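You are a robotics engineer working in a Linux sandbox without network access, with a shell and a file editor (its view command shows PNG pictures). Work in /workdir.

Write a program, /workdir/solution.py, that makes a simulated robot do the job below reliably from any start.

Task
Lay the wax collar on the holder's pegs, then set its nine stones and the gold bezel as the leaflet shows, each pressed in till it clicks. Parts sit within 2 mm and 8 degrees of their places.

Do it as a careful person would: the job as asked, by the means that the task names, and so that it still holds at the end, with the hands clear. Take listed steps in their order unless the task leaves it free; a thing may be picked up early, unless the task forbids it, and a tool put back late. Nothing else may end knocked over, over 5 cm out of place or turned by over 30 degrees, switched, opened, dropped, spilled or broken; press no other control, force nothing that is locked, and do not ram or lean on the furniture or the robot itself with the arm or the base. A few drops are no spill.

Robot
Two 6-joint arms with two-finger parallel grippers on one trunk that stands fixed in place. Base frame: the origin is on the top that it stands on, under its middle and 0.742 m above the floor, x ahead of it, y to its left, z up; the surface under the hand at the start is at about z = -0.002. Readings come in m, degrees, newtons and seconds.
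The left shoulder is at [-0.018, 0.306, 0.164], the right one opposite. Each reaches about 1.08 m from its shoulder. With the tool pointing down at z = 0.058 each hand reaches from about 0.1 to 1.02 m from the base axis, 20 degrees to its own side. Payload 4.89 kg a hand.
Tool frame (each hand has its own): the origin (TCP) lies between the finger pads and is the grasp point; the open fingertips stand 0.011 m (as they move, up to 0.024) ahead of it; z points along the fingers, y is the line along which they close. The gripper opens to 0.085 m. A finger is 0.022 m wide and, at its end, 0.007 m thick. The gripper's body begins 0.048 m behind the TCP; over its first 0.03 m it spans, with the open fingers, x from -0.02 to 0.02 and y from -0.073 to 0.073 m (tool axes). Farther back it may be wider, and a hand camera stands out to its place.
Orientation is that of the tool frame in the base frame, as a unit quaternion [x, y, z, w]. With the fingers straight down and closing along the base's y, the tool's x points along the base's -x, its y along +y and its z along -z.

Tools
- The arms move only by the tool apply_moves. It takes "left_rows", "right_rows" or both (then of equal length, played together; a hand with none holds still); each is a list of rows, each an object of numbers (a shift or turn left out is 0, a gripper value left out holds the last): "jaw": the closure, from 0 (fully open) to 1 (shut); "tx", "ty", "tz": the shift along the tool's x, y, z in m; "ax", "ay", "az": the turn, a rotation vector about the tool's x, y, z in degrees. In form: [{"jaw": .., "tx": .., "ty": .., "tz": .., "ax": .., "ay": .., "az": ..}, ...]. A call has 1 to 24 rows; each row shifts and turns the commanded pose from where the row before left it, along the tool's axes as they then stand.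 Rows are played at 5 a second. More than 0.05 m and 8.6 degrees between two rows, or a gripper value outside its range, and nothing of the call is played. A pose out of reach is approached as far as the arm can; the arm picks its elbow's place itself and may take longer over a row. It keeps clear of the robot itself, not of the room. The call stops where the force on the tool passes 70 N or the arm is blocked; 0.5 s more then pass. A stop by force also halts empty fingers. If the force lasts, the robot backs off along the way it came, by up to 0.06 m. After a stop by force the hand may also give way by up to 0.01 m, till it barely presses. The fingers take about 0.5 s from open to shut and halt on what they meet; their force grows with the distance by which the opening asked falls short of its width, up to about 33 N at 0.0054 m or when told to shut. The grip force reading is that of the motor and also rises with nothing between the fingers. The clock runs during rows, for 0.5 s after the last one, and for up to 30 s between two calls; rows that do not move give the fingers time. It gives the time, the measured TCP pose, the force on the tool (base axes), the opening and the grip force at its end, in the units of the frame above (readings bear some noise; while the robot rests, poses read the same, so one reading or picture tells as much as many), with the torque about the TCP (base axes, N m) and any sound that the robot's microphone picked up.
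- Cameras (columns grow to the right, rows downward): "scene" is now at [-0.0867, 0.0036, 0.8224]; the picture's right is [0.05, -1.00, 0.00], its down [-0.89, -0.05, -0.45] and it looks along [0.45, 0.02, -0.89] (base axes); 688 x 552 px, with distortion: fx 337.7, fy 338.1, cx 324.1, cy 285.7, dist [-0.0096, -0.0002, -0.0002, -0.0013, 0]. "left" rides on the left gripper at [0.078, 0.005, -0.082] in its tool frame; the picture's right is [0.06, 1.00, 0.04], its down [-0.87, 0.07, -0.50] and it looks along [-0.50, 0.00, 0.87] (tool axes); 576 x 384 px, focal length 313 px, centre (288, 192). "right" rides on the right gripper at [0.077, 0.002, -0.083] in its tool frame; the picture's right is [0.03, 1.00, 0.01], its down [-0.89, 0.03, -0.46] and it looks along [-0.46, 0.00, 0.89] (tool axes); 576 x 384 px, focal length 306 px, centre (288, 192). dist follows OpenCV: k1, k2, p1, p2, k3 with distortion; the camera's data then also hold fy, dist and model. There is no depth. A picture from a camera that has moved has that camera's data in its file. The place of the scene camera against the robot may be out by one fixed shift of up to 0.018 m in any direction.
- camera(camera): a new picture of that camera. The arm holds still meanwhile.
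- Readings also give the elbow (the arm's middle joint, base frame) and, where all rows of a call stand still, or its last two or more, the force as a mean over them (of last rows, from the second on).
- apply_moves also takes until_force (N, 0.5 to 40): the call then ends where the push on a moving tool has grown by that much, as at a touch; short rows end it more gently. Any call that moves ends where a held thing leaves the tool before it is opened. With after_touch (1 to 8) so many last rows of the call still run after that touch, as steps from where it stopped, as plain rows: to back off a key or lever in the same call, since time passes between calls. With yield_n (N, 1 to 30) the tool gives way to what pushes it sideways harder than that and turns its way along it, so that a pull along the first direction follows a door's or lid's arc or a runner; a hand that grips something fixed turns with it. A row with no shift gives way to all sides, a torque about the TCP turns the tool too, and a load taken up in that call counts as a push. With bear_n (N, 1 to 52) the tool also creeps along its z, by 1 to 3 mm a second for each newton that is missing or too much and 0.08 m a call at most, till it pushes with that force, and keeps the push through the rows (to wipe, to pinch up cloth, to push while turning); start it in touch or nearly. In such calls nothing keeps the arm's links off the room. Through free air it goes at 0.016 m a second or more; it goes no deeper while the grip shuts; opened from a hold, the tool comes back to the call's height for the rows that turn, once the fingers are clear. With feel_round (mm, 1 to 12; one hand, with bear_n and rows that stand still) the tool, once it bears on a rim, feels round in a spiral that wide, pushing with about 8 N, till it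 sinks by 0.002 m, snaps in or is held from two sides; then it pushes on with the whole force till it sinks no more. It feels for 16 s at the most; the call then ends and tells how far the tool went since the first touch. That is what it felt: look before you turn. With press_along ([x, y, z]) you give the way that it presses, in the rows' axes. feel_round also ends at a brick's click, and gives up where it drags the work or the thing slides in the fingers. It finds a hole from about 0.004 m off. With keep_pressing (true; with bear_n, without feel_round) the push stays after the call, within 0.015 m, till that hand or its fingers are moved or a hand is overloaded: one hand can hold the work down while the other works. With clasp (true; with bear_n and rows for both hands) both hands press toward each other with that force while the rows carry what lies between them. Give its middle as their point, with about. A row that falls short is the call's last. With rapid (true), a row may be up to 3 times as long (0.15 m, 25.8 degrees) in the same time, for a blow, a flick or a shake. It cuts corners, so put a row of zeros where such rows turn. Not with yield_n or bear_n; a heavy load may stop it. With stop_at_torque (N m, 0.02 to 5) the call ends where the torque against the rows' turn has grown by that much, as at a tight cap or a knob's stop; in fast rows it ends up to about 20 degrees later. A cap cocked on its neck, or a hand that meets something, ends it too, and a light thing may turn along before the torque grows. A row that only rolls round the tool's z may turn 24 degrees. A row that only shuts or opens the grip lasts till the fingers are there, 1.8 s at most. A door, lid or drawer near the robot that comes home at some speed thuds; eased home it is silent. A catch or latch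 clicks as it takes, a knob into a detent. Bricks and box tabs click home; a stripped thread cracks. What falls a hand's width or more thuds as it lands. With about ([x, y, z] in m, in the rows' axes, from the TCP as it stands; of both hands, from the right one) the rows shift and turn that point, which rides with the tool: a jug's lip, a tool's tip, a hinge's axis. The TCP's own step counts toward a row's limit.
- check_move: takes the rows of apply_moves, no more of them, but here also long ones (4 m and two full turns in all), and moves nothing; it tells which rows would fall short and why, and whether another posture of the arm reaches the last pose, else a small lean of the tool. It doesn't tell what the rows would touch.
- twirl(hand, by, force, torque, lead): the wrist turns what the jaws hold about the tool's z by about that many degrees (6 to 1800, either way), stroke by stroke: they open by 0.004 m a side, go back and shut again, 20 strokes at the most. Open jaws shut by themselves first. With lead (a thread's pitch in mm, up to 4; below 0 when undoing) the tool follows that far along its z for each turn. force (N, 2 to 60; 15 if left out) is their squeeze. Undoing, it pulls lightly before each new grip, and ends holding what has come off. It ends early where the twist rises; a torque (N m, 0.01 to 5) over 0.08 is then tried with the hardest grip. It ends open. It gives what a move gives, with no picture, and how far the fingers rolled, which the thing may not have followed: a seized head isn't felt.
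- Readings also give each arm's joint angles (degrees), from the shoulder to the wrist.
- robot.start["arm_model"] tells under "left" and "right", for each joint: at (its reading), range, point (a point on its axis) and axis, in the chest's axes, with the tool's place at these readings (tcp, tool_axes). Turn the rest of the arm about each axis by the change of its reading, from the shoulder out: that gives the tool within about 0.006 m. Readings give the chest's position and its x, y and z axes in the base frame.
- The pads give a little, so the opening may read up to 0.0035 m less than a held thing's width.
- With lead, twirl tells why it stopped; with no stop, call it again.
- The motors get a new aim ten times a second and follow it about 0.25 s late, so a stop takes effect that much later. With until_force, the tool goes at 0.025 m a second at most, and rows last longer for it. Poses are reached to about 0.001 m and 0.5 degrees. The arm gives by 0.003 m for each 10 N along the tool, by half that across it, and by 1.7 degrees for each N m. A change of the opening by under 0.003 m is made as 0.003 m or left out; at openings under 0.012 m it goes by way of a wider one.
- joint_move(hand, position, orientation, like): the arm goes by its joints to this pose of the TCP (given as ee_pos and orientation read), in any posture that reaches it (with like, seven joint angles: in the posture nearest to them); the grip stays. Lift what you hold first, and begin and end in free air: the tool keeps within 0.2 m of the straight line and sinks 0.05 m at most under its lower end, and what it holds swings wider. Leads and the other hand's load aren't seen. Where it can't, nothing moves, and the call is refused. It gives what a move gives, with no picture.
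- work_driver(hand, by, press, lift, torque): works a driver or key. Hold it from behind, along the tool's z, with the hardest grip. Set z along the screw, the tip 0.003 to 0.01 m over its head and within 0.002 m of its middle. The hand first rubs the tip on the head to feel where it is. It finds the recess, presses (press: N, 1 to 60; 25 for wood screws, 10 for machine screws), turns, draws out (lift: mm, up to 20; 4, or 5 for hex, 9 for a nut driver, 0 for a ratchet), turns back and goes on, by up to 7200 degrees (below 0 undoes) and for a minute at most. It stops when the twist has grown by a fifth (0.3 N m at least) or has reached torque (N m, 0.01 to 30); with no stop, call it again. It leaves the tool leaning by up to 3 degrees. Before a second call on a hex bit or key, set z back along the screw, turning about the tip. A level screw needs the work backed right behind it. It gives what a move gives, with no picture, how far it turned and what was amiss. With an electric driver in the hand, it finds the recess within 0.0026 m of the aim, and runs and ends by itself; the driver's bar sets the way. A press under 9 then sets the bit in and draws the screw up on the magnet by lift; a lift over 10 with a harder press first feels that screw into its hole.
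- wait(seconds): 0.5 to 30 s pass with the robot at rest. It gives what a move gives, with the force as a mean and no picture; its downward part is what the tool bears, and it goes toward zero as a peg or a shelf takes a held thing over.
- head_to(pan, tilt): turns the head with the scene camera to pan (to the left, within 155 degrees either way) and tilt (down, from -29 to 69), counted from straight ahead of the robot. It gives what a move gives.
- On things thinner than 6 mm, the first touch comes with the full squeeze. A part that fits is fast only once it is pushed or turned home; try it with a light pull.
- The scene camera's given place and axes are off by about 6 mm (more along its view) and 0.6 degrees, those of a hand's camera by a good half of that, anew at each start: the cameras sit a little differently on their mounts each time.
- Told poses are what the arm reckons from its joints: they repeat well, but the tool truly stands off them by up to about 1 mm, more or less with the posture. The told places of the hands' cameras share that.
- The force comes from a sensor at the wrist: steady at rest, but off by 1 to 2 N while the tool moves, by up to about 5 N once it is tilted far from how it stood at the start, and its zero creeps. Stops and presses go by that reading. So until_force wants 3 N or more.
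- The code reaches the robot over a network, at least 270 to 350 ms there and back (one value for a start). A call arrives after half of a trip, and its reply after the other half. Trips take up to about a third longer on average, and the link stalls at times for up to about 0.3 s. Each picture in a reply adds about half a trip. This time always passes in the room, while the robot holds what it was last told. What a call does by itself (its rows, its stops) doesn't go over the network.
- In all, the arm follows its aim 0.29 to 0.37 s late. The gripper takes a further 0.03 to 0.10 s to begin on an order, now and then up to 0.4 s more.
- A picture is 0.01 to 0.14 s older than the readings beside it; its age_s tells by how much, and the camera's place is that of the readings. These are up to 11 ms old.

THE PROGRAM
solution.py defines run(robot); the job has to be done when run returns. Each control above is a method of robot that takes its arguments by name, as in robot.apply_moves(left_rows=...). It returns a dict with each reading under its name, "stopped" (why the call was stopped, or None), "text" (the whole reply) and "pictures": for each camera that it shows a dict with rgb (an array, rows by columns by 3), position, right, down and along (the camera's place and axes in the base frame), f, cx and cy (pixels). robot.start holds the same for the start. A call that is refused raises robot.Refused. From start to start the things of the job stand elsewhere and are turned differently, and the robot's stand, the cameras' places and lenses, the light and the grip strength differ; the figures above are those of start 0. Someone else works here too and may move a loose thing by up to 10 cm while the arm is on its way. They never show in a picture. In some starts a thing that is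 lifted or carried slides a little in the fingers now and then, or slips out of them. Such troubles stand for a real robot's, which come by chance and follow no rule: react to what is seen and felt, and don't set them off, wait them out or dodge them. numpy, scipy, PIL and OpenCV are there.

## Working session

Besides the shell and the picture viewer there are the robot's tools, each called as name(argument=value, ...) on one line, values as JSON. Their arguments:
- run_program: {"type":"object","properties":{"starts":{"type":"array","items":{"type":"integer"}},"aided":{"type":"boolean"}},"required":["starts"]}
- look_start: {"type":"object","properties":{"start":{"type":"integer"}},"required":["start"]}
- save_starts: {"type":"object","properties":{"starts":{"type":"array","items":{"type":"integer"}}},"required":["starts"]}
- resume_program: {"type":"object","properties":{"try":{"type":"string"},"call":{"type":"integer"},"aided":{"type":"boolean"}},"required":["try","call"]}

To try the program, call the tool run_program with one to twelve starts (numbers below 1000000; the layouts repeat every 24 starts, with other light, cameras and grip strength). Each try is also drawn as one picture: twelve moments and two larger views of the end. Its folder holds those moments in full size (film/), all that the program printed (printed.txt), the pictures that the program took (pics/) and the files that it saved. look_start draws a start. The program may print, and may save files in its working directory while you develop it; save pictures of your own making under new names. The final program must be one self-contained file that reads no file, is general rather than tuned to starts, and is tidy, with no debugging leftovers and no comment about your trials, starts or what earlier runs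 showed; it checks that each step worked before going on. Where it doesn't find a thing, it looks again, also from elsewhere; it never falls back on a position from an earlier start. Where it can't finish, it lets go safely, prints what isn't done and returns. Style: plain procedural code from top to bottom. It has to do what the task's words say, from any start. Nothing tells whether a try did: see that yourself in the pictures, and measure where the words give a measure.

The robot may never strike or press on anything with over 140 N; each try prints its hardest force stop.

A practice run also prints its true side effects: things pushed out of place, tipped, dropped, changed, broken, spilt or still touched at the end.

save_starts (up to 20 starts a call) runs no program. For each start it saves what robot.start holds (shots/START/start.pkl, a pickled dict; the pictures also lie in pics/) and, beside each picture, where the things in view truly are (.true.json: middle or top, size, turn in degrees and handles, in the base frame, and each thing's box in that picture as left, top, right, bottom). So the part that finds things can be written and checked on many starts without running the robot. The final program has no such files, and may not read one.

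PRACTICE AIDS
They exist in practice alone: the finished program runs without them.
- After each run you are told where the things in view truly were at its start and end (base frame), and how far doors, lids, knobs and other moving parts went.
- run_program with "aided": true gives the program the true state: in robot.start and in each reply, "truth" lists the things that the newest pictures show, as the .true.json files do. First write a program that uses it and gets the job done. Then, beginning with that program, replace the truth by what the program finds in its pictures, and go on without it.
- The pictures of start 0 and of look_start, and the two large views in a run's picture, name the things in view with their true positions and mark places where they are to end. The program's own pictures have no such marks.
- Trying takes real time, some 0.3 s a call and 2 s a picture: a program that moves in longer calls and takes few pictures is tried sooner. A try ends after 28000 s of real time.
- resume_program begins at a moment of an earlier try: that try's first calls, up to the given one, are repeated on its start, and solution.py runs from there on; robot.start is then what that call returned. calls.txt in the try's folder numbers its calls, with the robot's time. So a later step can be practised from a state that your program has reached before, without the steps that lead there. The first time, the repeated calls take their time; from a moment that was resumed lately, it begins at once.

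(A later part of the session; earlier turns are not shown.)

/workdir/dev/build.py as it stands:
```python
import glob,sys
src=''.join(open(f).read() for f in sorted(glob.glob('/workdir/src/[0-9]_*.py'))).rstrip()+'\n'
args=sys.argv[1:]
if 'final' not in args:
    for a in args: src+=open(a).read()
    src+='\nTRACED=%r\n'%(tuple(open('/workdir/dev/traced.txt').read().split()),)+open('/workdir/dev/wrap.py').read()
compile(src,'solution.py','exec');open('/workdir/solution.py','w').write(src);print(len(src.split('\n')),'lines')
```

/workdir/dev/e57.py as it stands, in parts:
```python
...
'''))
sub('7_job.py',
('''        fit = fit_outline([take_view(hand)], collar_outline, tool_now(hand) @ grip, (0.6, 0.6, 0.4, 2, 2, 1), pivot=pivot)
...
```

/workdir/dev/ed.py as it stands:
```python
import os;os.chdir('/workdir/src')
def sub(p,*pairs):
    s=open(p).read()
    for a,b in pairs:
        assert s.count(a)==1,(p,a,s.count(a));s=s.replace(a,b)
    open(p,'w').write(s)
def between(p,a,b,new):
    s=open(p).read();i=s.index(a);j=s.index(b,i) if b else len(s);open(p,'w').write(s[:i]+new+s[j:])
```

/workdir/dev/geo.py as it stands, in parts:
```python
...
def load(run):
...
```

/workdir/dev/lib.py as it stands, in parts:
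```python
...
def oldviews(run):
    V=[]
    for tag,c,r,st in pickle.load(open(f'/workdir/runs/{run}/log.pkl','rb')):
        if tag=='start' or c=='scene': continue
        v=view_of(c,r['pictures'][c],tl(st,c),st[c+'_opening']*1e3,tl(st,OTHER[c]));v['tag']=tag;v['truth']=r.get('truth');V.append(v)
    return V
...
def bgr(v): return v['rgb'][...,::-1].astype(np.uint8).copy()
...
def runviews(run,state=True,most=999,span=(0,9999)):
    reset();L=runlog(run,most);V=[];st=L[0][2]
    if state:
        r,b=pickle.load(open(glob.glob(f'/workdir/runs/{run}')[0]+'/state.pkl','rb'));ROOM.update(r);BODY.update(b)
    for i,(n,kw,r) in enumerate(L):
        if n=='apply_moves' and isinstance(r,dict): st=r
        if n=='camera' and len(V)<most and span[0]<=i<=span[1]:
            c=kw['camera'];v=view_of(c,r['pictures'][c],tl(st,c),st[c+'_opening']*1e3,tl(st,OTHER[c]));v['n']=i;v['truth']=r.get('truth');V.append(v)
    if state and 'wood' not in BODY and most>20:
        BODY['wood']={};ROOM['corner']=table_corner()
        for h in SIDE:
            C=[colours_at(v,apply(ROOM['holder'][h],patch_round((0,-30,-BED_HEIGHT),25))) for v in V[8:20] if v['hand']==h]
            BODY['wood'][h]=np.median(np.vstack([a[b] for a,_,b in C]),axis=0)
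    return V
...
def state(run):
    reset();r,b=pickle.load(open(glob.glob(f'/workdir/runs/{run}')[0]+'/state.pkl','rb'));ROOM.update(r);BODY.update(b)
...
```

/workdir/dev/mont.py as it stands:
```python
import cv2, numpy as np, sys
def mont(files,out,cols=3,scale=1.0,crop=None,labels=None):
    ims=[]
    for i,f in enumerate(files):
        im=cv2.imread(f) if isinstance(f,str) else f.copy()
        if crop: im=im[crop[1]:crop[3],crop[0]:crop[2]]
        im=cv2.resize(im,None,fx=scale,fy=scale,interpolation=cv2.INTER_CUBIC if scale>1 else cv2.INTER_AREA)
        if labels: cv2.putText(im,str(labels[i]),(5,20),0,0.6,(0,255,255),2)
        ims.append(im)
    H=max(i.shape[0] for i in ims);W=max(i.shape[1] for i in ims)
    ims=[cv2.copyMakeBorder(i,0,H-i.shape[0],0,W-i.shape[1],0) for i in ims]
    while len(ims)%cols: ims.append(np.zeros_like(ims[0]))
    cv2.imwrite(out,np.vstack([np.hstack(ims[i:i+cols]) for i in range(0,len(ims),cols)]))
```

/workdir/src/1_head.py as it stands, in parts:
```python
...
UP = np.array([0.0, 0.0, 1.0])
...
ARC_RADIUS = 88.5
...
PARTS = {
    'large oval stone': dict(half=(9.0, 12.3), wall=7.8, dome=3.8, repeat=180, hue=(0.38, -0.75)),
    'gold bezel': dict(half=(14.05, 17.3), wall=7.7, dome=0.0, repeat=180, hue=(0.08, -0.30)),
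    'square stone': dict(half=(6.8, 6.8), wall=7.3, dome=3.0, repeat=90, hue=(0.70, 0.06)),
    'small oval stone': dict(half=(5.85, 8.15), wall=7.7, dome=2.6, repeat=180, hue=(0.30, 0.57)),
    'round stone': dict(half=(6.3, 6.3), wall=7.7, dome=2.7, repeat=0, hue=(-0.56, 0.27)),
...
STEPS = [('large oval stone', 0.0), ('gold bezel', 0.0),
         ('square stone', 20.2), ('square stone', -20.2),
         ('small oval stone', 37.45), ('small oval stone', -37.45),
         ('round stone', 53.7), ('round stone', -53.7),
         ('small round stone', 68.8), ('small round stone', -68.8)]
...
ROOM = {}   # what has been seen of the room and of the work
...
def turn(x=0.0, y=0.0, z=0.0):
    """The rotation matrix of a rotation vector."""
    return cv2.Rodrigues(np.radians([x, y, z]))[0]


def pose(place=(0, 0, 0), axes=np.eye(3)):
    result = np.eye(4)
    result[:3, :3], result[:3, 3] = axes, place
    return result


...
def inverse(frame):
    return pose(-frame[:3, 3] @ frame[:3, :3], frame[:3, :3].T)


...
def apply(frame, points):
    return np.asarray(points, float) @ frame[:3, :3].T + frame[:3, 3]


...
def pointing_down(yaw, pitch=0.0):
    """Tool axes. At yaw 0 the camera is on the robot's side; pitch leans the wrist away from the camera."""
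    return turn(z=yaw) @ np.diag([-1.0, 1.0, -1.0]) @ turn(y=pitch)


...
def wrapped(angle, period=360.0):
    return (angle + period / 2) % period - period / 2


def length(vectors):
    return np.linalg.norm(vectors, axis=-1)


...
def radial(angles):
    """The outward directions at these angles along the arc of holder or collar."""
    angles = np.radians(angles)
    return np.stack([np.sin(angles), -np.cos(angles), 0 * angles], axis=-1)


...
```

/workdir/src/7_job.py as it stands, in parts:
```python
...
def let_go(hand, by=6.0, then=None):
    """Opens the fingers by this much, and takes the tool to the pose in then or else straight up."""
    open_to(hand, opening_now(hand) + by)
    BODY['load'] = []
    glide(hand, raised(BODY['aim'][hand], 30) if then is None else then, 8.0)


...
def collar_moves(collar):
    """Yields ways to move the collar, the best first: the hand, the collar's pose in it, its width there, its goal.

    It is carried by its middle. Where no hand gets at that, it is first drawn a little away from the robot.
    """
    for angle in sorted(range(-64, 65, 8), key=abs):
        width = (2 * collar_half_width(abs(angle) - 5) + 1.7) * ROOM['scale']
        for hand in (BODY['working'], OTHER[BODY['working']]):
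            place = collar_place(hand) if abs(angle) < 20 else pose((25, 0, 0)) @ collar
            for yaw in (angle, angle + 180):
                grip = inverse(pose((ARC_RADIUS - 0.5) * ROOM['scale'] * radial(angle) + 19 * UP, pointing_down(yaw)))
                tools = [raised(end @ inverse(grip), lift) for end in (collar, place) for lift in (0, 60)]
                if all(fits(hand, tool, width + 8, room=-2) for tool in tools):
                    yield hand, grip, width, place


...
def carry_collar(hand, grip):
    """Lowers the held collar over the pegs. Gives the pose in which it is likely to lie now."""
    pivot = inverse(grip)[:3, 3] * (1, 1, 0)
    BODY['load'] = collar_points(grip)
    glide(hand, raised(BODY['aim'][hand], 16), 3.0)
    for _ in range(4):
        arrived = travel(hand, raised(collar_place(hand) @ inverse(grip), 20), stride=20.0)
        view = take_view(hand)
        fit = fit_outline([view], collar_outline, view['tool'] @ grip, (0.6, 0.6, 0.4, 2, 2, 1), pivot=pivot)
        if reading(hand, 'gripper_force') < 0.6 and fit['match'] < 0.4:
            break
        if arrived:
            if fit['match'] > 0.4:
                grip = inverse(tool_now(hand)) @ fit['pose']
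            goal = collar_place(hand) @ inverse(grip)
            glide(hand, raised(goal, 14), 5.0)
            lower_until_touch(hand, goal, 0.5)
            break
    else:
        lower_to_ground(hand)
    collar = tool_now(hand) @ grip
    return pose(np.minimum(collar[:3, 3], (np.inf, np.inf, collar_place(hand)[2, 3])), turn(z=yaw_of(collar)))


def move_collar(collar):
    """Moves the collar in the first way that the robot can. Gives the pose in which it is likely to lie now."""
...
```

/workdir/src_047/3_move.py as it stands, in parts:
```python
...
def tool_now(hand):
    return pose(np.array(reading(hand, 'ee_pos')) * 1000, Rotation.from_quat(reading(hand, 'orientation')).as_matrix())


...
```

```bash
cd /workdir/dev && cat v1.py && cat > z4.py <<'E'
from lib import *
V=runviews('048_start164',most=40)
ims=[bgr(v) for v in V if 76<=v['n']<=165]
print([v['n'] for v in V if 76<=v['n']<=165])
cv2.imwrite('/workdir/view/a.png',np.vstack([np.hstack([ims[0],ims[1]]),np.hstack([ims[2],ims[-1]])]))
E
timeout 200 python z4.py; awk '$1>=160 && $1<=175' ../runs/048_start164/trace.txt | cut -c1-170
```

```text
"""v1.py RUN n0 n1 x y z [half]: crops round a point"""
from lib import *
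run=sys.argv[1];n0,n1=map(int,sys.argv[2:4]);p=np.array(list(map(float,sys.argv[4:7])));half=int(sys.argv[7]) if len(sys.argv)>7 else 60
V=[v for v in runviews(run) if n0<=v['n']<=n1][:8];ims=[]
for v in V:
    z=400/(2*half);c=project(v,p)-half
    im=cv2.warpAffine(bgr(v),np.array([[z,0,-z*c[0]],[0,z,-z*c[1]]],float),(400,400),flags=cv2.INTER_CUBIC)
    cv2.putText(im,str(v['n']),(5,20),0,.6,(0,255,255),2);ims.append(im)
mont(ims,'../view/a.png',4,1)
[77, 80, 85, 115, 118, 123, 153, 156, 161]
 160  take_collar(right <173.6 248.3 5.6 y109.2 t6.5> <0.0 92.9 19.0 y-0.0 t0.0> 40.33) -> True
 160   glide(right <261.4 281.0 28.0 y109.2 t6.5> 8.00) -> True | <260.9 281.2 28.1 y109.0 t6.5> F[0.0, 0.6, -0.2] op47.2 g0.1  
 162   fit_outline((view) collar_outline <173.6 248.3 5.6 y109.2 t6.5>) -> {pose:<173.2 248.1 5.7 y109.1 t6.6> scale:1.06 match:0.90}
 162   lower_until_touch(right <261.4 281.0 20.0 y109.2 t6.5> 2) -> -2.19
 162    glide(right <261.4 281.0 18.0 y109.2 t6.5> 1.50 until_force=3) -> True | <261.4 281.2 17.8 y109.1 t6.5> F[0.2, 0.3, 0.3] op47.2 g0.1  
 163   glide(right <261.4 281.1 18.9 y109.2 t6.5>) -> True | <261.4 281.1 18.9 y109.1 t6.4> F[0.0, 0.2, 0.0] op47.2 g0.0  
 164   grip_lightly(right 40.33) -> True
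 164    open_to(right 40.33) -> None | <261.4 281.1 19.0 y109.1 t6.4> F[0.1, 0.1, 0.3] op40.3 g0.9  
 165    open_to(right 44.33) -> None | <261.4 281.1 19.0 y109.1 t6.4> F[-0.2, 0.5, 0.2] op44.3 g0.0  
 166    open_to(right 40.08) -> None | <261.4 281.1 19.0 y109.1 t6.4> F[0.1, 0.3, 0.2] op40.3 g1.1  
 167    open_to(right 44.33) -> None | <261.4 281.1 19.0 y109.1 t6.4> F[0.0, 0.3, 0.1] op44.3 g0.0  
 168    open_to(right 39.83) -> None | <261.4 281.1 19.0 y109.1 t6.4> F[-0.4, 0.3, 0.4] op40.3 g5.4  
 169  carry_collar(right <0.4 93.0 17.8 y-0.1 t0.1>) -> <353.3 30.4 23.7 y-87.1 t0.0>
 169   glide(right <261.4 281.1 34.9 y109.2 t6.4> 3.00) -> True | <261.6 281.0 34.7 y109.1 t6.4> F[-0.3, 0.5, -0.7] op40.3 g5.6  
 170   travel(right <260.2 25.7 61.8 y-87.5 t0.1> stride=20.00) -> True | <260.3 25.4 62.1 y-87.4 t0.4> F[0.3, 0.5, 0.1] op40.3 g5.8  
 175   fit_outline((view) collar_outline <353.1 30.0 43.8 y-87.3 t0.2>) -> {pose:<353.0 30.0 44.3 y-87.1 t0.2> scale:1.06 match:0.94}
 175   glide(right <260.3 25.8 55.5 y-87.6 t0.3> 5.00) -> True | <260.4 25.9 56.0 y-87.4 t0.4> F[0.1, 0.9, 0.0] op40.3 g5.7  
```

View /workdir/view/a.png

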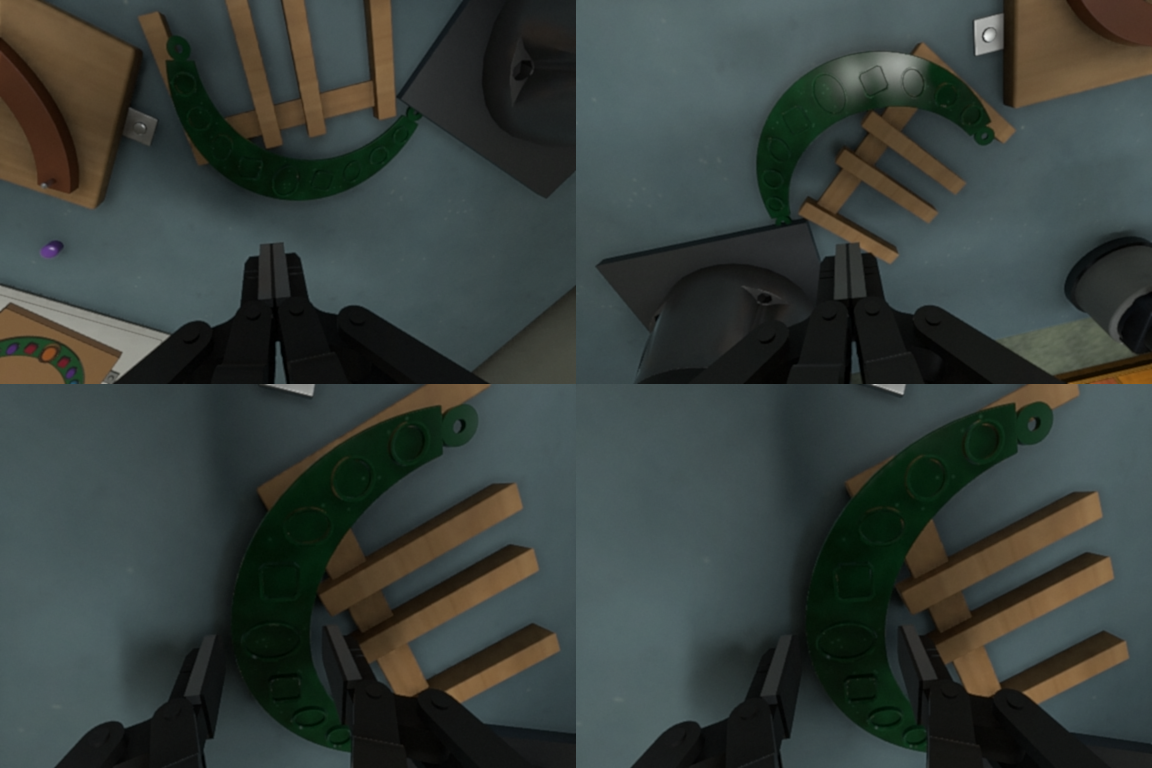

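```bash
cd /workdir/dev && cat > e58.py <<'E'
from ed import *
sub('7_job.py',
('''    for angle in sorted(range(-64, 65, 8), key=abs):
''','''    def spot(angle):
        return (ARC_RADIUS - 0.5) * ROOM['scale'] * radial(angle) + 19 * UP

    def cost(angle):
        misses = sum(length(apply(collar, spot(angle)) - other[:3, 3]) < 8 for other in ROOM['failed grips'])
        return abs(angle) + 20 * misses

    for angle in sorted(range(-64, 65, 8), key=cost):
'''),
("inverse(pose((ARC_RADIUS - 0.5) * ROOM['scale'] * radial(angle) + 19 * UP, pointing_down(yaw)))","inverse(pose(spot(angle), pointing_down(yaw)))"),
('''                    collar = tool_now(hand) @ grip
            let_go(hand, 8.0)
''','''                    collar = tool_now(hand) @ grip
            else:
                ROOM['failed grips'].append(goal)
            let_go(hand, 8.0)
'''))
E
python e58.py && python build.py
```

```text
1709 lines
```

run_program(starts=[164,188,172,173,174,175,176,177,179,180,181,183], aided=true)

```text
start 164: the program ran to its end; ended at 1053 s after 532 calls; force stops 0; side effects: none; picture: runs/049_start164/film.png
truly, at the start (base frame, m): wax collar model middle [0.229, 0.268, 0.002], turned 106.0 degrees; large oval stone middle [0.41, -0.068, -0.004], turned -88.0 degrees; square stone middle [0.196, -0.059, -0.004], turned 24.0 degrees; square stone middle [0.332, -0.33, 0.002], turned 37.0 degrees; small oval stone middle [0.425, 0.122, -0.004], turned 64.0 degrees; small oval stone middle [0.192, -0.367, -0.004], turned -153.0 degrees; round stone middle [0.369, -0.305, 0.002], turned -55.0 degrees; round stone middle [0.336, -0.132, -0.004], turned 175.0 degrees; small round stone middle [0.169, -0.247, -0.004], turned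 102.0 degrees; small round stone middle [0.082, -0.076, -0.004], turned 50.0 degrees; beaded bezel middle [0.432, 0.041, -0.006], turned 134.0 degrees; leaflet middle [0.581, 0.058, 0.116], turned -92.0 degrees; shellac jar middle [0.667, -0.424, 0.037], turned -142.0 degrees; stone sorting board middle [0.303, -0.283, -0.007], turned -84.0 degrees
truly, at the end (base frame, m): wax collar model middle [0.293, 0.028, 0.023], turned -87.0 degrees; large oval stone middle [0.26, 0.026, 0.03], turned -87.0 degrees; square stone middle [0.267, -0.006, 0.029], turned 3.0 degrees; square stone middle [0.264, 0.058, 0.029], turned 3.0 degrees; small oval stone middle [0.282, -0.029, 0.029], turned 90.0 degrees; small oval stone middle [0.276, 0.083, 0.029], turned 93.0 degrees; round stone middle [0.301, -0.047, 0.029], turned 2.0 degrees; round stone middle [0.294, 0.103, 0.029], turned -116.0 degrees; small round stone middle [0.314, 0.116, 0.029], turned 112.0 degrees; small round stone middle [0.323, -0.058, 0.029], turned 48.0 degrees; beaded bezel middle [0.26, 0.026, 0.028], turned 92.0 degrees; leaflet middle [0.581, 0.058, 0.116], turned -92.0 degrees; model rest middle [0.189, 0.232, -0.003], turned -47.0 degrees; stone sorting board middle [0.303, -0.283, -0.007], turned -84.0 degrees
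The collar is laid and all parts are in.
VERDICT ok [1.3 0.4 0. ]
calls 532 pictures 88 snaps 10 clock 1052.4 cpu 69

start 188: the program ran to its end; ended at 878 s after 423 calls; force stops 0; side effects: none; picture: runs/049_start188/film.png
truly, at the start (base frame, m): wax collar model middle [0.229, 0.268, 0.002], turned 106.0 degrees; large oval stone middle [0.41, -0.068, -0.004], turned -88.0 degrees; square stone middle [0.196, -0.059, -0.004], turned 24.0 degrees; square stone middle [0.332, -0.33, 0.002], turned 37.0 degrees; small oval stone middle [0.425, 0.122, -0.004], turned 64.0 degrees; small oval stone middle [0.192, -0.367, -0.004], turned -153.0 degrees; round stone middle [0.369, -0.305, 0.002], turned -55.0 degrees; round stone middle [0.336, -0.132, -0.004], turned 175.0 degrees; small round stone middle [0.169, -0.247, -0.004], turned 102.0 degrees; small round stone middle [0.082, -0.076, -0.004], turned 50.0 degrees; beaded bezel middle [0.432, 0.041, -0.006], turned 134.0 degrees; leaflet middle [0.581, 0.058, 0.116], turned -92.0 degrees; shellac jar middle [0.667, -0.424, 0.037], turned -142.0 degrees; stone sorting board middle [0.303, -0.283, -0.007], turned -84.0 degrees
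truly, at the end (base frame, m): wax collar model middle [0.294, 0.027, 0.023], turned -87.0 degrees; large oval stone middle [0.26, 0.026, 0.03], turned -88.0 degrees; square stone middle [0.268, -0.006, 0.029], turned 2.0 degrees; square stone middle [0.265, 0.058, 0.029], turned 92.0 degrees; small oval stone middle [0.277, 0.083, 0.029], turned 89.0 degrees; small oval stone middle [0.282, -0.03, 0.029], turned -88.0 degrees; round stone middle [0.301, -0.047, 0.029], turned 1.0 degrees; round stone middle [0.294, 0.102, 0.029], turned -117.0 degrees; small round stone middle [0.315, 0.115, 0.029], turned 111.0 degrees; small round stone middle [0.323, -0.058, 0.029], turned -44.0 degrees; beaded bezel middle [0.26, 0.026, 0.028], turned 92.0 degrees; leaflet middle [0.581, 0.058, 0.116], turned -92.0 degrees; model rest middle [0.189, 0.232, -0.003], turned -47.0 degrees; stone sorting board middle [0.303, -0.283, -0.007], turned -84.0 degrees
The collar is laid and all parts are in.
VERDICT ok [2.4 0.4 0. ]
calls 423 pictures 70 snaps 10 clock 877.4 cpu 58

start 172: the program ran to its end; ended at 1009 s after 511 calls; force stops 0; side effects: none; picture: runs/049_start172/film.png
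truly, at the start (base frame, m): wax collar model middle [0.315, 0.317, 0.009], turned -46.0 degrees; large oval stone middle [0.455, -0.353, -0.002], turned 141.0 degrees; square stone middle [0.257, -0.181, 0.004], turned -22.0 degrees; small oval stone middle [0.424, -0.172, -0.003], turned -33.0 degrees; round stone middle [0.147, -0.132, -0.003], turned 60.0 degrees; round stone middle [0.41, -0.27, -0.003], turned 89.0 degrees; small round stone middle [0.409, -0.219, -0.003], turned -106.0 degrees; small round stone middle [0.434, 0.044, -0.003], turned 3.0 degrees; beaded bezel middle [0.26, -0.35, -0.004], turned 69.0 degrees; leaflet middle [0.599, 0.029, 0.126], turned -97.0 degrees; shellac jar middle [0.611, -0.353, 0.045], turned -95.0 degrees; stone sorting board middle [0.299, -0.205, -0.005], turned -93.0 degrees; talc jar middle [0.523, -0.695, 0.045], turned -154.0 degrees; model rest middle [0.313, 0.314, -0.001], turned -52.0 degrees
truly, at the end (base frame, m): wax collar model middle [0.311, 0.072, 0.025], turned -96.0 degrees; large oval stone middle [0.278, 0.076, 0.031], turned -96.0 degrees; square stone middle [0.287, 0.107, 0.031], turned -6.0 degrees; square stone middle [0.28, 0.043, 0.031], turned 174.0 degrees; small oval stone middle [0.291, 0.018, 0.031], turned 83.0 degrees; small oval stone middle [0.302, 0.129, 0.031], turned -96.0 degrees; round stone middle [0.307, -0.002, 0.031], turned 119.0 degrees; round stone middle [0.323, 0.146, 0.031], turned 164.0 degrees; small round stone middle [0.327, -0.016, 0.031], turned 171.0 degrees; small round stone middle [0.345, 0.155, 0.031], turned 62.0 degrees; beaded bezel middle [0.278, 0.076, 0.029], turned 84.0 degrees; leaflet middle [0.599, 0.029, 0.126], turned -97.0 degrees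; model rest middle [0.314, 0.315, -0.001], turned -52.0 degrees; stone sorting board middle [0.299, -0.205, -0.005], turned -93.0 degrees
The collar is laid and all parts are in.
VERDICT ok [1.6 0.5 0. ]
calls 511 pictures 88 snaps 10 clock 1008.7 cpu 65

start 173: the program ran to its end; ended at 1149 s after 582 calls; force stops 0; side effects: none; picture: runs/049_start173/film.png
truly, at the start (base frame, m): 
truly, at the end (base frame, m): 
The collar is laid and all parts are in.
VERDICT ok [1.4 0.2 0. ]
calls 582 pictures 100 snaps 10 clock 1148.5 cpu 91

start 174: the program ran to its end; ended at 1058 s after 503 calls; force stops 0; side effects: none; picture: runs/049_start174/film.png
truly, at the start (base frame, m): wax collar model middle [0.296, 0.353, 0.016], turned -140.0 degrees; large oval stone middle [0.176, -0.126, 0.012], turned -148.0 degrees; square stone middle [0.419, -0.353, 0.005], turned 7.0 degrees; square stone middle [0.078, -0.202, 0.005], turned -171.0 degrees; small oval stone middle [0.096, -0.259, 0.005], turned -1.0 degrees; small oval stone middle [0.359, -0.047, 0.005], turned -58.0 degrees; round stone middle [0.218, -0.245, 0.011], turned -83.0 degrees; round stone middle [0.421, -0.184, 0.005], turned -23.0 degrees; small round stone middle [0.275, -0.092, 0.011], turned 101.0 degrees; small round stone middle [0.35, -0.257, 0.005], turned 19.0 degrees; beaded bezel middle [0.12, -0.048, 0.004], turned -40.0 degrees; leaflet middle [0.521, 0.128, 0.138], turned -99.0 degrees; shellac jar middle [0.527, -0.362, 0.051], turned -76.0 degrees; talc jar middle [0.521, -0.667, 0.051], turned -90.0 degrees
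truly, at the end (base frame, m): wax collar model middle [0.239, 0.084, 0.032], turned -95.0 degrees; large oval stone middle [0.207, 0.087, 0.038], turned -93.0 degrees; square stone middle [0.215, 0.117, 0.038], turned 86.0 degrees; square stone middle [0.21, 0.055, 0.038], turned -95.0 degrees; small oval stone middle [0.23, 0.139, 0.038], turned -95.0 degrees; small oval stone middle [0.221, 0.031, 0.038], turned -95.0 degrees; round stone middle [0.237, 0.012, 0.038], turned -34.0 degrees; round stone middle [0.249, 0.156, 0.038], turned -81.0 degrees; small round stone middle [0.257, -0.002, 0.038], turned 60.0 degrees; small round stone middle [0.27, 0.166, 0.038], turned 65.0 degrees; beaded bezel middle [0.207, 0.087, 0.036], turned -95.0 degrees; leaflet middle [0.521, 0.128, 0.138], turned -99.0 degrees; stone sorting board middle [0.243, -0.17, 0.003], turned -92.0 degrees; model rest middle [0.296, 0.354, 0.006], turned -140.0 degrees
The collar is laid and all parts are in.
VERDICT ok [1.8 0.  0. ]
calls 503 pictures 85 snaps 10 clock 1057.3 cpu 76

start 175: the program ran to its end; ended at 824 s after 412 calls; force stops 0; side effects: none; picture: runs/049_start175/film.png
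truly, at the start (base frame, m): wax collar model middle [0.284, 0.33, 0.008], turned -65.0 degrees; large oval stone middle [0.078, 0.042, -0.002], turned 146.0 degrees; square stone middle [0.123, 0.118, -0.003], turned -150.0 degrees; square stone middle [0.249, -0.391, -0.003], turned -151.0 degrees; small oval stone middle [0.393, 0.174, -0.003], turned 33.0 degrees; small oval stone middle [0.124, -0.026, -0.003], turned -49.0 degrees; round stone middle [0.311, -0.145, -0.003], turned 121.0 degrees; round stone middle [0.169, -0.049, -0.003], turned -152.0 degrees; small round stone middle [0.333, -0.38, -0.003], turned 116.0 degrees; small round stone middle [0.291, -0.073, -0.003], turned 2.0 degrees; beaded bezel middle [0.138, -0.164, 0.001], turned -58.0 degrees; shellac jar middle [0.555, -0.369, 0.039], turned -137.0 degrees; leaflet middle [0.516, 0.017, 0.134], turned -96.0 degrees; stone sorting board middle [0.157, -0.207, -0.006], turned -64.0 degrees; stone paper carton middle [0.583, 0.554, 0.029], turned -49.0 degrees
truly, at the end (base frame, m): wax collar model middle [0.238, 0.074, 0.024], turned -97.0 degrees; large oval stone middle [0.205, 0.078, 0.031], turned 84.0 degrees; square stone middle [0.207, 0.045, 0.03], turned 83.0 degrees; square stone middle [0.214, 0.109, 0.03], turned 173.0 degrees; small oval stone middle [0.23, 0.131, 0.03], turned 84.0 degrees; small oval stone middle [0.217, 0.02, 0.03], turned -96.0 degrees; round stone middle [0.233, 0.0, 0.03], turned 153.0 degrees; round stone middle [0.25, 0.147, 0.03], turned 163.0 degrees; small round stone middle [0.273, 0.157, 0.03], turned 176.0 degrees; small round stone middle [0.252, -0.015, 0.03], turned 63.0 degrees; beaded bezel middle [0.205, 0.078, 0.029], turned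 -97.0 degrees; leaflet middle [0.516, 0.017, 0.134], turned -96.0 degrees; model rest middle [0.28, 0.328, -0.002], turned -70.0 degrees; stone sorting board middle [0.157, -0.207, -0.006], turned -64.0 degrees
The collar is laid and all parts are in.
VERDICT ok [2.3 0.2 0. ]
calls 412 pictures 73 snaps 10 clock 823.4 cpu 52

start 176: the program ran to its end; ended at 973 s after 493 calls; force stops 0; side effects: none; picture: runs/049_start176/film.png
truly, at the start (base frame, m): wax collar model middle [0.227, 0.285, 0.011], turned -106.0 degrees; large oval stone middle [0.156, 0.033, 0.001], turned -178.0 degrees; square stone middle [0.389, 0.089, 0.0], turned 44.0 degrees; square stone middle [0.359, -0.401, 0.0], turned -132.0 degrees; small oval stone middle [0.315, -0.12, 0.0], turned -171.0 degrees; small oval stone middle [0.439, -0.357, 0.0], turned -81.0 degrees; round stone middle [0.257, -0.284, 0.006], turned -137.0 degrees; round stone middle [0.413, 0.013, 0.0], turned 163.0 degrees; small round stone middle [0.429, 0.087, 0.0], turned -40.0 degrees; small round stone middle [0.158, -0.362, 0.006], turned 88.0 degrees; beaded bezel middle [0.097, -0.105, -0.002], turned -124.0 degrees; shellac jar middle [0.545, -0.459, 0.048], turned -81.0 degrees; stone paper carton middle [0.588, 0.518, 0.032], turned -105.0 degrees; leaflet middle [0.561, 0.003, 0.119], turned -97.0 degrees; model rest middle [0.226, 0.285, 0.001], turned -106.0 degrees; stone sorting board middle [0.218, -0.269, -0.002], turned -86.0 degrees
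truly, at the end (base frame, m): wax collar model middle [0.261, 0.036, 0.027], turned -95.0 degrees; large oval stone middle [0.228, 0.039, 0.033], turned 84.0 degrees; square stone middle [0.231, 0.007, 0.033], turned -5.0 degrees; square stone middle [0.237, 0.07, 0.033], turned 174.0 degrees; small oval stone middle [0.252, 0.092, 0.033], turned 85.0 degrees; small oval stone middle [0.241, -0.018, 0.033], turned -96.0 degrees; round stone middle [0.258, -0.037, 0.033], turned -179.0 degrees; round stone middle [0.271, 0.108, 0.033], turned 148.0 degrees; small round stone middle [0.293, 0.118, 0.033], turned -70.0 degrees; small round stone middle [0.277, -0.051, 0.033], turned 3.0 degrees; beaded bezel middle [0.228, 0.039, 0.031], turned -95.0 degrees; leaflet middle [0.561, 0.003, 0.119], turned -97.0 degrees; model rest middle [0.225, 0.285, 0.001], turned -106.0 degrees; stone sorting board middle [0.218, -0.269, -0.002], turned -86.0 degrees
The collar is laid and all parts are in.
VERDICT [('round stone', -53.7, [3.0, 0.0, 0.0])] [2.3 0.1 0. ]
calls 493 pictures 85 snaps 10 clock 972.1 cpu 67

start 177: the program ran to its end; ended at 872 s after 417 calls; force stops 0; side effects: none; picture: runs/049_start177/film.png
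truly, at the start (base frame, m): wax collar model middle [0.348, -0.254, 0.011], turned 97.0 degrees; large oval stone middle [0.222, -0.33, 0.0], turned -177.0 degrees; square stone middle [0.352, -0.42, 0.0], turned -139.0 degrees; square stone middle [0.232, -0.131, 0.0], turned 145.0 degrees; small oval stone middle [0.383, 0.148, 0.0], turned 70.0 degrees; round stone middle [0.229, 0.066, 0.0], turned 167.0 degrees; small round stone middle [0.416, 0.065, 0.0], turned -10.0 degrees; beaded bezel middle [0.461, -0.439, -0.002], turned 167.0 degrees; leaflet middle [0.584, -0.118, 0.136], turned -85.0 degrees; shellac jar middle [0.676, -0.494, 0.046], turned -107.0 degrees; model rest middle [0.347, -0.254, 0.001], turned 101.0 degrees; stone sorting board middle [0.255, 0.305, -0.003], turned 49.0 degrees
truly, at the end (base frame, m): wax collar model middle [0.324, -0.001, 0.026], turned -90.0 degrees; large oval stone middle [0.292, -0.001, 0.033], turned -90.0 degrees; square stone middle [0.297, 0.03, 0.032], turned 180.0 degrees; square stone middle [0.297, -0.032, 0.032], turned 179.0 degrees; small oval stone middle [0.309, -0.056, 0.032], turned 88.0 degrees; small oval stone middle [0.31, 0.053, 0.032], turned 90.0 degrees; round stone middle [0.328, 0.071, 0.032], turned -157.0 degrees; round stone middle [0.327, -0.073, 0.032], turned 170.0 degrees; small round stone middle [0.348, -0.085, 0.032], turned -61.0 degrees; small round stone middle [0.349, 0.083, 0.032], turned 11.0 degrees; beaded bezel middle [0.292, -0.001, 0.031], turned -90.0 degrees; leaflet middle [0.584, -0.118, 0.136], turned -85.0 degrees; model rest middle [0.348, -0.254, 0.001], turned 101.0 degrees; stone sorting board middle [0.255, 0.305, -0.003], turned 49.0 degrees
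The collar is laid and all parts are in.
VERDICT ok [1.9 0.3 0. ]
calls 417 pictures 75 snaps 10 clock 871.1 cpu 60

start 179: the program ran to its end; ended at 918 s after 455 calls; force stops 0; side effects: none; picture: runs/049_start179/film.png
truly, at the start (base frame, m): wax collar model middle [0.15, 0.21, 0.016], turned -96.0 degrees; large oval stone middle [0.464, -0.355, 0.005], turned -93.0 degrees; square stone middle [0.309, -0.27, 0.01], turned -132.0 degrees; square stone middle [0.126, -0.018, 0.004], turned -44.0 degrees; small oval stone middle [0.387, -0.1, 0.004], turned -59.0 degrees; round stone middle [0.373, -0.351, 0.007], turned 19.0 degrees; round stone middle [0.396, -0.023, 0.004], turned -64.0 degrees; small round stone middle [0.49, -0.18, 0.004], turned -140.0 degrees; beaded bezel middle [0.173, -0.068, 0.003], turned 104.0 degrees; leaflet middle [0.552, 0.075, 0.134], turned -82.0 degrees; shellac jar middle [0.623, -0.362, 0.051], turned -40.0 degrees; talc jar middle [0.662, -0.701, 0.051], turned -52.0 degrees
truly, at the end (base frame, m): wax collar model middle [0.294, 0.015, 0.031], turned -87.0 degrees; large oval stone middle [0.262, 0.013, 0.037], turned -89.0 degrees; square stone middle [0.266, 0.044, 0.037], turned -177.0 degrees; square stone middle [0.269, -0.017, 0.037], turned 3.0 degrees; small oval stone middle [0.283, -0.04, 0.037], turned -88.0 degrees; small oval stone middle [0.277, 0.069, 0.037], turned 93.0 degrees; round stone middle [0.302, -0.057, 0.037], turned -21.0 degrees; round stone middle [0.294, 0.087, 0.037], turned -25.0 degrees; small round stone middle [0.323, -0.067, 0.037], turned -68.0 degrees; small round stone middle [0.314, 0.1, 0.037], turned 169.0 degrees; beaded bezel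 middle [0.262, 0.013, 0.035], turned 94.0 degrees; leaflet middle [0.552, 0.075, 0.134], turned -82.0 degrees; stone sorting board middle [0.299, -0.253, 0.002], turned -90.0 degrees; model rest middle [0.156, 0.214, 0.006], turned -115.0 degrees
The collar is laid and all parts are in.
VERDICT ok [1.4 0.1 0. ]
calls 455 pictures 79 snaps 10 clock 917.8 cpu 68

start 180: the program ran to its end; ended at 923 s after 447 calls; force stops 0; side effects: none; picture: runs/049_start180/film.png
truly, at the start (base frame, m): wax collar model middle [0.334, 0.238, 0.01], turned 85.0 degrees; large oval stone middle [0.332, -0.317, 0.005], turned -93.0 degrees; square stone middle [0.201, -0.061, -0.002], turned 119.0 degrees; square stone middle [0.166, -0.063, -0.002], turned 101.0 degrees; small oval stone middle [0.381, -0.044, -0.002], turned -18.0 degrees; small oval stone middle [0.499, -0.229, -0.002], turned 52.0 degrees; round stone middle [0.312, -0.415, -0.002], turned 105.0 degrees; small round stone middle [0.357, -0.335, 0.004], turned -164.0 degrees; small round stone middle [0.39, -0.1, -0.002], turned 170.0 degrees; beaded bezel middle [0.334, -0.159, -0.004], turned 152.0 degrees; leaflet middle [0.545, 0.039, 0.132], turned -84.0 degrees; shellac jar middle [0.64, -0.521, 0.043], turned -91.0 degrees; stone sorting board middle [0.291, -0.296, -0.004], turned -85.0 degrees
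truly, at the end (base frame, m): wax collar model middle [0.299, -0.006, 0.025], turned -91.0 degrees; large oval stone middle [0.267, -0.005, 0.031], turned -93.0 degrees; square stone middle [0.271, -0.036, 0.03], turned 179.0 degrees; square stone middle [0.273, 0.026, 0.03], turned 89.0 degrees; small oval stone middle [0.286, 0.049, 0.03], turned -93.0 degrees; small oval stone middle [0.284, -0.06, 0.03], turned 88.0 degrees; round stone middle [0.304, 0.066, 0.03], turned 155.0 degrees; round stone middle [0.301, -0.078, 0.03], turned 77.0 degrees; small round stone middle [0.321, -0.09, 0.03], turned 128.0 degrees; small round stone middle [0.325, 0.078, 0.03], turned -170.0 degrees; beaded bezel middle [0.267, -0.005, 0.029], turned -91.0 degrees; leaflet middle [0.545, 0.039, 0.132], turned -84.0 degrees; model rest middle [0.329, 0.236, 0.0], turned -92.0 degrees; stone sorting board middle [0.291, -0.296, -0.004], turned -85.0 degrees
The collar is laid and all parts are in.
VERDICT ok [1.4 0.5 0. ]
calls 447 pictures 76 snaps 10 clock 921.8 cpu 65

start 181: the program ran to its end; ended at 1114 s after 547 calls; force stops 0; side effects: none; picture: runs/049_start181/film.png
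truly, at the start (base frame, m): wax collar model middle [0.214, 0.294, 0.01], turned -84.0 degrees; large oval stone middle [0.136, 0.017, -0.001], turned -108.0 degrees; square stone middle [0.352, -0.134, -0.002], turned 158.0 degrees; square stone middle [0.185, 0.023, -0.002], turned 116.0 degrees; small oval stone middle [0.114, -0.108, -0.002], turned 81.0 degrees; small oval stone middle [0.204, -0.045, -0.002], turned -146.0 degrees; round stone middle [0.229, -0.139, -0.002], turned -129.0 degrees; round stone middle [0.393, -0.127, -0.002], turned 11.0 degrees; small round stone middle [0.217, -0.107, -0.002], turned -148.0 degrees; small round stone middle [0.431, -0.238, -0.002], turned 139.0 degrees; beaded bezel middle [0.588, -0.233, -0.003], turned -123.0 degrees; leaflet middle [0.559, 0.042, 0.118], turned -77.0 degrees; shellac jar middle [0.652, -0.377, 0.041], turned -133.0 degrees; stone sorting board middle [0.321, -0.278, -0.004], turned -94.0 degrees
truly, at the end (base frame, m): wax collar model middle [0.304, 0.013, 0.025], turned -89.0 degrees; large oval stone middle [0.271, 0.012, 0.032], turned -90.0 degrees; square stone middle [0.277, -0.019, 0.031], turned -179.0 degrees; square stone middle [0.276, 0.044, 0.031], turned -179.0 degrees; small oval stone middle [0.291, -0.043, 0.031], turned 91.0 degrees; small oval stone middle [0.288, 0.069, 0.031], turned -88.0 degrees; round stone middle [0.306, 0.087, 0.031], turned -76.0 degrees; round stone middle [0.309, -0.061, 0.031], turned -86.0 degrees; small round stone middle [0.327, 0.1, 0.031], turned -126.0 degrees; small round stone middle [0.331, -0.072, 0.031], turned -92.0 degrees; beaded bezel middle [0.271, 0.012, 0.03], turned -89.0 degrees; leaflet middle [0.559, 0.042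, 0.118], turned -77.0 degrees; stone sorting board middle [0.321, -0.278, -0.004], turned -94.0 degrees; model rest middle [0.212, 0.297, -0.001], turned -97.0 degrees
The collar is laid and all parts are in.
VERDICT ok [1.3 0.1 0. ]
calls 547 pictures 96 snaps 10 clock 1113.5 cpu 77

start 183: the program ran to its end; ended at 888 s after 426 calls; force stops 0; side effects: none; picture: runs/049_start183/film.png
truly, at the start (base frame, m): wax collar model middle [0.188, 0.187, 0.017], turned -119.0 degrees; square stone middle [0.359, -0.372, 0.011], turned 35.0 degrees; square stone middle [0.458, -0.241, 0.005], turned 126.0 degrees; small oval stone middle [0.332, -0.228, 0.006], turned -101.0 degrees; small oval stone middle [0.464, -0.3, 0.011], turned -100.0 degrees; round stone middle [0.339, -0.536, 0.005], turned 36.0 degrees; round stone middle [0.403, -0.366, 0.011], turned 113.0 degrees; small round stone middle [0.331, -0.376, 0.011], turned -180.0 degrees; small round stone middle [0.281, -0.258, 0.005], turned -106.0 degrees; beaded bezel middle [0.48, -0.505, 0.004], turned 87.0 degrees; leaflet middle [0.508, 0.056, 0.127], turned -81.0 degrees; stone sorting board middle [0.401, -0.367, 0.003], turned -92.0 degrees; shellac jar middle [0.682, -0.52, 0.053], turned -139.0 degrees
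truly, at the end (base frame, m): wax collar model middle [0.324, -0.084, 0.032], turned -86.0 degrees; large oval stone middle [0.291, -0.087, 0.038], turned 95.0 degrees; square stone middle [0.295, -0.055, 0.038], turned 94.0 degrees; square stone middle [0.299, -0.117, 0.038], turned 94.0 degrees; small oval stone middle [0.314, -0.14, 0.038], turned 94.0 degrees; small oval stone middle [0.306, -0.031, 0.038], turned -87.0 degrees; round stone middle [0.322, -0.012, 0.038], turned 152.0 degrees; round stone middle [0.333, -0.156, 0.038], turned -129.0 degrees; small round stone middle [0.354, -0.166, 0.038], turned -107.0 degrees; small round stone middle [0.342, 0.001, 0.038], turned -65.0 degrees; beaded bezel middle [0.291, -0.087, 0.036], turned -85.0 degrees; leaflet middle [0.508, 0.056, 0.127], turned -81.0 degrees; stone sorting board middle [0.401, -0.367, 0.003], turned -92.0 degrees; model rest middle [0.187, 0.188, 0.007], turned -119.0 degrees
The collar is laid and all parts are in.
VERDICT [('small round stone', 68.8, [3.0, 1.0, 0.0])] [2.2 0.5 0. ]
calls 426 pictures 76 snaps 10 clock 887.2 cpu 62
```

```bash
cd /workdir/dev && python dig.py "049_*" | grep -E "==|FAIL|STOP|SWEEP|POP|/T|X" | cut -c1-330; ls ../runs/049_start176; cat > z5.py <<'E'
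"""end state against the collar's own true pose"""
from lib import *
for d in sorted(glob.glob('/workdir/runs/'+sys.argv[1])):
    L=pickle.load(open(d+'/log.pkl','rb'));T=[t for l in L[-6:] if isinstance(l[2],dict) for t in l[2].get('truth') or []]
    s=pickle.load(open(d+'/state.pkl','rb'))[0]['scale']
    c=[t for t in T if 'collar' in t['name']][-1];C=pose(np.array(c['centre'])*1e3,turn(z=c['yaw']));E=[];A=[]
    for n,a in STEPS:
        seat=ARC_RADIUS*s*radial(a)+(0,56.85*s,0)
        t=min((t for t in T if t['name']==n.replace('gold','beaded')),key=lambda t:length(apply(inverse(C),np.array(t['centre'])*1e3)-seat))
        E.append(length((apply(inverse(C),np.array(t['centre'])*1e3)-seat)[:2]));A.append(abs(wrapped(t['yaw']-c['yaw'],PARTS[n]['repeat'])) if PARTS[n]['repeat'] else 0)
    print(d[14:],'worst mm %.1f deg %.0f'%(max(E),max(A)),end=' | ')
E
python z5.py "04[89]_*"
```

```text
== /workdir/runs/049_start164
75 lay_coll < locr .88 .88 taker-FAIL .89 h2.0 light-FAIL locr .87 .87 taker-FAIL .92 h1.6 light-FAIL locr .88 .89 taker .90 h-1.7 light carryr .94 h0.7 locr .85 .85
270 square -20.20 [R f.91 take-FAIL .00 [- [L f.88 take<0.3 -0.0 27.8> .74 h-4.8 seat .64 h1.8 p
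347 small oval -37.4 [L f.97 take<0.5 0.0 27.6>t11 .94 h-1.2 PUTDOWN X !LOST364 [- [L f.87 .86 take<0.3 -0.0 27.6> .85 h-2.8 seat .74 h1.8 p
451 small round 68.8 [R f.90 take<-0.0 0.0 27.8> .89 h-3.8 seat-FAIL X !LOST470 [R f.76 take<0.1 -0.0 28.0> .88 h-3.9 seat .97 h1.9 p
== /workdir/runs/049_start172
111 large oval 0.00 [R f.92 .91 take-FAIL .00 [- [R f.92 .91 take<0.1 0.0 27.4> .82 h-2.7 seat-FAIL X !LOST150 [- [R f.95 take<0.3 0.0 27.4> .79 h-4.5 seat .97 h1.8 p
300 small oval 37.45 [L f.95 .95 take-FAIL .30 [L f.94 .93 take<0.8 -0.0 28.0>t12 X .90 h-1.2 PUTDOWN h3.2 [L f.91 .91 take<-0.0 0.0 27.5> .88 h-3.3 seat .88 h2.2 p
== /workdir/runs/049_start173
140 gold bezel 0.00 [R f.91 take-FAIL .05 [- [R f.89 take<-3.0 -0.0 26.2> .95 h-4.8 seat .84 h2.0 p top h1.1 p !LOST197
272 small oval 37.45 [L f.94 take<0.1 -0.0 27.9> .83 h-3.3 seat-FAIL X !LOST290 *THUD [- [L f.85/T36 f.88/T41 take-FAIL .87 h5.3 [L f.90/T60 take<-10.5 0.0 18.2>t60 .57 h-2.5 PUTDOWN h4.0 [L f.88/T88 f.91/T88 f.88/T89 take<-10.0 -0.0 19.6>t69 .86 h-0.2 PUTDOWN h0.1 [L f.94 take<0.1 0.0 27.8> .85 h-3.8 seat .83 h1.4 p
457 round 53.70 [L f.92 .91 take<-0.5 0.0 27.7> .78 h-3.2 seat-FAIL X !LOST474 [L f.89 .88 take<-0.3 0.0 27.9> .73 h-4.0 seat .84 h1.4 p
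== /workdir/runs/049_start174
264 small oval -37.4 [L f.95 .95 take<1.0 -0.0 27.6>t11 .79 h-0.7 PUTDOWN X !LOST281 [- [L f.75 take<-8.0 0.0 19.0>t16 .91 h1.4 PUTDOWN h3.0 [L f.92/T85 take<-11.0 -0.0 20.5>t85 .88 h-4.3 PUTDOWN XX h1.9 [L f.97 .97 take<0.7 0.0 27.2> .87 h-3.2 seat .80 h2.1 p
== /workdir/runs/049_start175
113 large oval 0.00 [R f.96 take-FAIL .10 [- [R f.97 .96 take<2.5 0.0 27.1> .62 h-3.9 seat .80 h1.5 p
== /workdir/runs/049_start176
317 small round 68.8 [L f.96 .97 take<6.7 0.0 27.3>t25 .82 h-1.3 PUTDOWN !LOST336 [L f.89/T89 take<-10.9 0.0 20.5>t89 .77 h-2.4 PUTDOWN h2.8 [L f.90 take<-0.0 -0.0 27.9> .93 h-3.6 seat-FAIL X !LOST379 [- [L f.92 take-FAIL .97 h-3.3 !LOST409 [L f.81 .80 take<0.5 0.0 27.6> .89 h-3.1 seat .84 h2.2 p
438 small round -68. [L f.91/T14 take<-7.2 0.0 25.5>t14 .61 h-1.8 PUTDOWN h4.5 [L f.91 take<0.4 -0.0 27.5> .90 h-3.6 seat .91 h2.4 FEEL *SNAP
== /workdir/runs/049_start177
140 gold bezel 0.00 [R f.83 take-FAIL .01 [- [R f.83 take<-0.1 -0.0 26.8> .92 h-4.9 seat .71 h0.9 *SNAP
== /workdir/runs/049_start179
111 large oval 0.00 [R f.87 .86 take-FAIL .04 [- [R f.88 .88 take<-3.0 -0.0 27.5> .67 h-2.7 seat SLID1.3 .83 h2.2 p
289 round 53.70 [L f.88/T34 .88 take<-9.2 0.0 24.7>t38 .80 h-4.0 PUTDOWN h3.8 [L f.92 .91 take<-0.4 -0.0 27.8> .81 h-3.1 seat .66 h1.9 p
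395 small round -68. [L X f.94 take<0.0 -0.0 27.5>t12 .92 h-1.2 PUTDOWN h3.6 [L f.88 .88 take<-0.1 -0.0 27.9> .89 h-3.8 seat .89 h1.2 p
== /workdir/runs/049_start180
== /workdir/runs/049_start181
171 square 20.20 [R f.98 .98 take-FAIL .12 [- [R f.98 .96 take<0.2 0.0 27.6> .94 h-3.2 seat .59 h1.8 p
298 round 53.70 [R f.90 .89 take<-0.1 0.0 27.8> .82 h-3.2 seat-FAIL X !LOST315 [- [R f.72 take<-8.9 -0.0 19.6>t16 .92 h0.3 PUTDOWN h3.0 [R f.89/T86 take<-11.0 -0.0 20.9>t85 .93 h-2.6 PUTDOWN h2.1 [R f.90 .89 take<-0.4 0.0 27.8> .72 h-3.0 seat-FAIL X !LOST392
394 lay_coll < locr .87 .87 [- [R f.80/T85 take<-10.5 0.0 20.4>t85 .76 h-3.1 PUTDOWN h2.9 [R f.93 .92 take<0.3 0.0 27.5> .75 h-3.2 seat .72 h2.0 p
== /workdir/runs/049_start183
136 gold bezel 0.00 [R f.82 take<-0.1 -0.0 26.7> .74 h-4.9 seat-FAIL X !LOST155 [R f.83 take<0.1 -0.0 25.4> .69 h-10.4 seat .84 h2.3 p
232 small oval 37.45 [R f.82/T86 take<-10.4 -0.0 20.1>t85 .83 h-2.5 PUTDOWN h3.2 [R f.96 .96 take<-0.0 0.0 27.5> .80 h-2.9 seat .90 h2.1 p
== /workdir/runs/049_start188
calls.txt
film
film.png
log.pkl
pics
printed.txt
solution.py
state.pkl
trace.txt
048_start154 worst mm 2.2 deg 3 | 048_start161 worst mm 1.3 deg 0 | 048_start162 worst mm 1.4 deg 2 | 048_start163 worst mm 1.6 deg 2 | 048_start164 worst mm 1.8 deg 2 | 048_start165 worst mm 2.5 deg 1 | 048_start166 worst mm 1.8 deg 1 | 048_start167 worst mm 1.9 deg 3 | 048_start168 worst mm 1.5 deg 1 | 048_start169 worst mm 1.9 deg 1 | 048_start170 worst mm 2.2 deg 1 | 048_start171 worst mm 0.8 deg 2 | 049_start164 worst mm 1.1 deg 3 | 049_start172 worst mm 1.3 deg 1 | 049_start173 worst mm 1.2 deg 2 | 049_start174 worst mm 1.8 deg 2 | 049_start175 worst mm 2.1 deg 1 | 049_start176 worst mm 2.2 deg 1 | 049_start177 worst mm 168.6 deg 1 | 049_start179 worst mm 0.9 deg 2 |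 049_start180 worst mm 145.0 deg 2 | 049_start181 worst mm 1.6 deg 1 | Traceback (most recent call last):
  File "/workdir/dev/z5.py", line 9, in <module>
    t=min((t for t in T if t['name']==n.replace('gold','beaded')),key=lambda t:length(apply(inverse(C),np.array(t['centre'])*1e3)-seat))
ValueError: min() iterable argument is empty
```

```bash
cd /workdir/dev && cat > z5.py <<'E'
"""end state against the collar's own true pose"""
from lib import *
D=[];N=[]
for d in sorted(glob.glob('/workdir/runs/'+sys.argv[1])):
    L=pickle.load(open(d+'/log.pkl','rb'));T=[t for l in L[-16:] if isinstance(l[2],dict) for t in l[2].get('truth') or []]
    s=pickle.load(open(d+'/state.pkl','rb'))[0]['scale']
    c=[t for t in T if 'collar' in t['name']][-1];C=pose(np.array(c['centre'])*1e3,turn(z=c['yaw']));E=[]
    for n,a in STEPS:
        seat=ARC_RADIUS*s*radial(a)+(0,56.85*s,0)
        e=min(((apply(inverse(C),np.array(t['centre'])*1e3)-seat)[:2] for t in T if t['name']==n.replace('gold','beaded')),key=length,default=np.full(2,99.))
        E.append(e if length(e)<20 else e*np.nan)
    D.append(E);N.append(d[-3:])
D=np.array(D);m=np.nanmean(D,axis=0);print(m.T);print('rms',np.sqrt(np.nanmean((D-m)**2,axis=0)).T);print(dict(zip(N,np.nanmax(length(D-m),axis=1).round(1).tolist())));print(c)
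E
python z5.py "04[89]_*"
```

```text
[[ 0.09  0.12 -0.15  0.25 -0.31  0.55 -0.3   0.59 -0.29  0.13]
 [ 0.16  0.17 -0.07  0.08 -0.21 -0.22 -0.7  -0.66 -0.94 -0.41]]
rms [[0.35 0.37 0.37 0.41 0.46 0.43 0.48 0.47 0.51 0.54]
 [0.37 0.37 0.33 0.34 0.5  0.38 0.5  0.52 0.68 0.62]]
{'154': 1.0, '161': 0.9, '162': 0.7, '163': 0.8, '164': 0.9, '165': 1.8, '166': 1.0, '167': 0.9, '168': 0.9, '169': 0.8, '170': 1.3, '171': 1.0, '172': 1.1, '173': 0.8, '174': 0.9, '175': 1.3, '176': 1.4, '177': 1.1, '179': 0.9, '180': 1.1, '181': 0.9, '183': 1.2, '188': 1.1}
{'name': 'wax collar model', 'centre': [0.294, 0.027, 0.023], 'size': [0.2, 0.106, 0.007], 'yaw': -87.0, 'tilt': 0, 'foot_top_z': [0.02, 0.027]}
```

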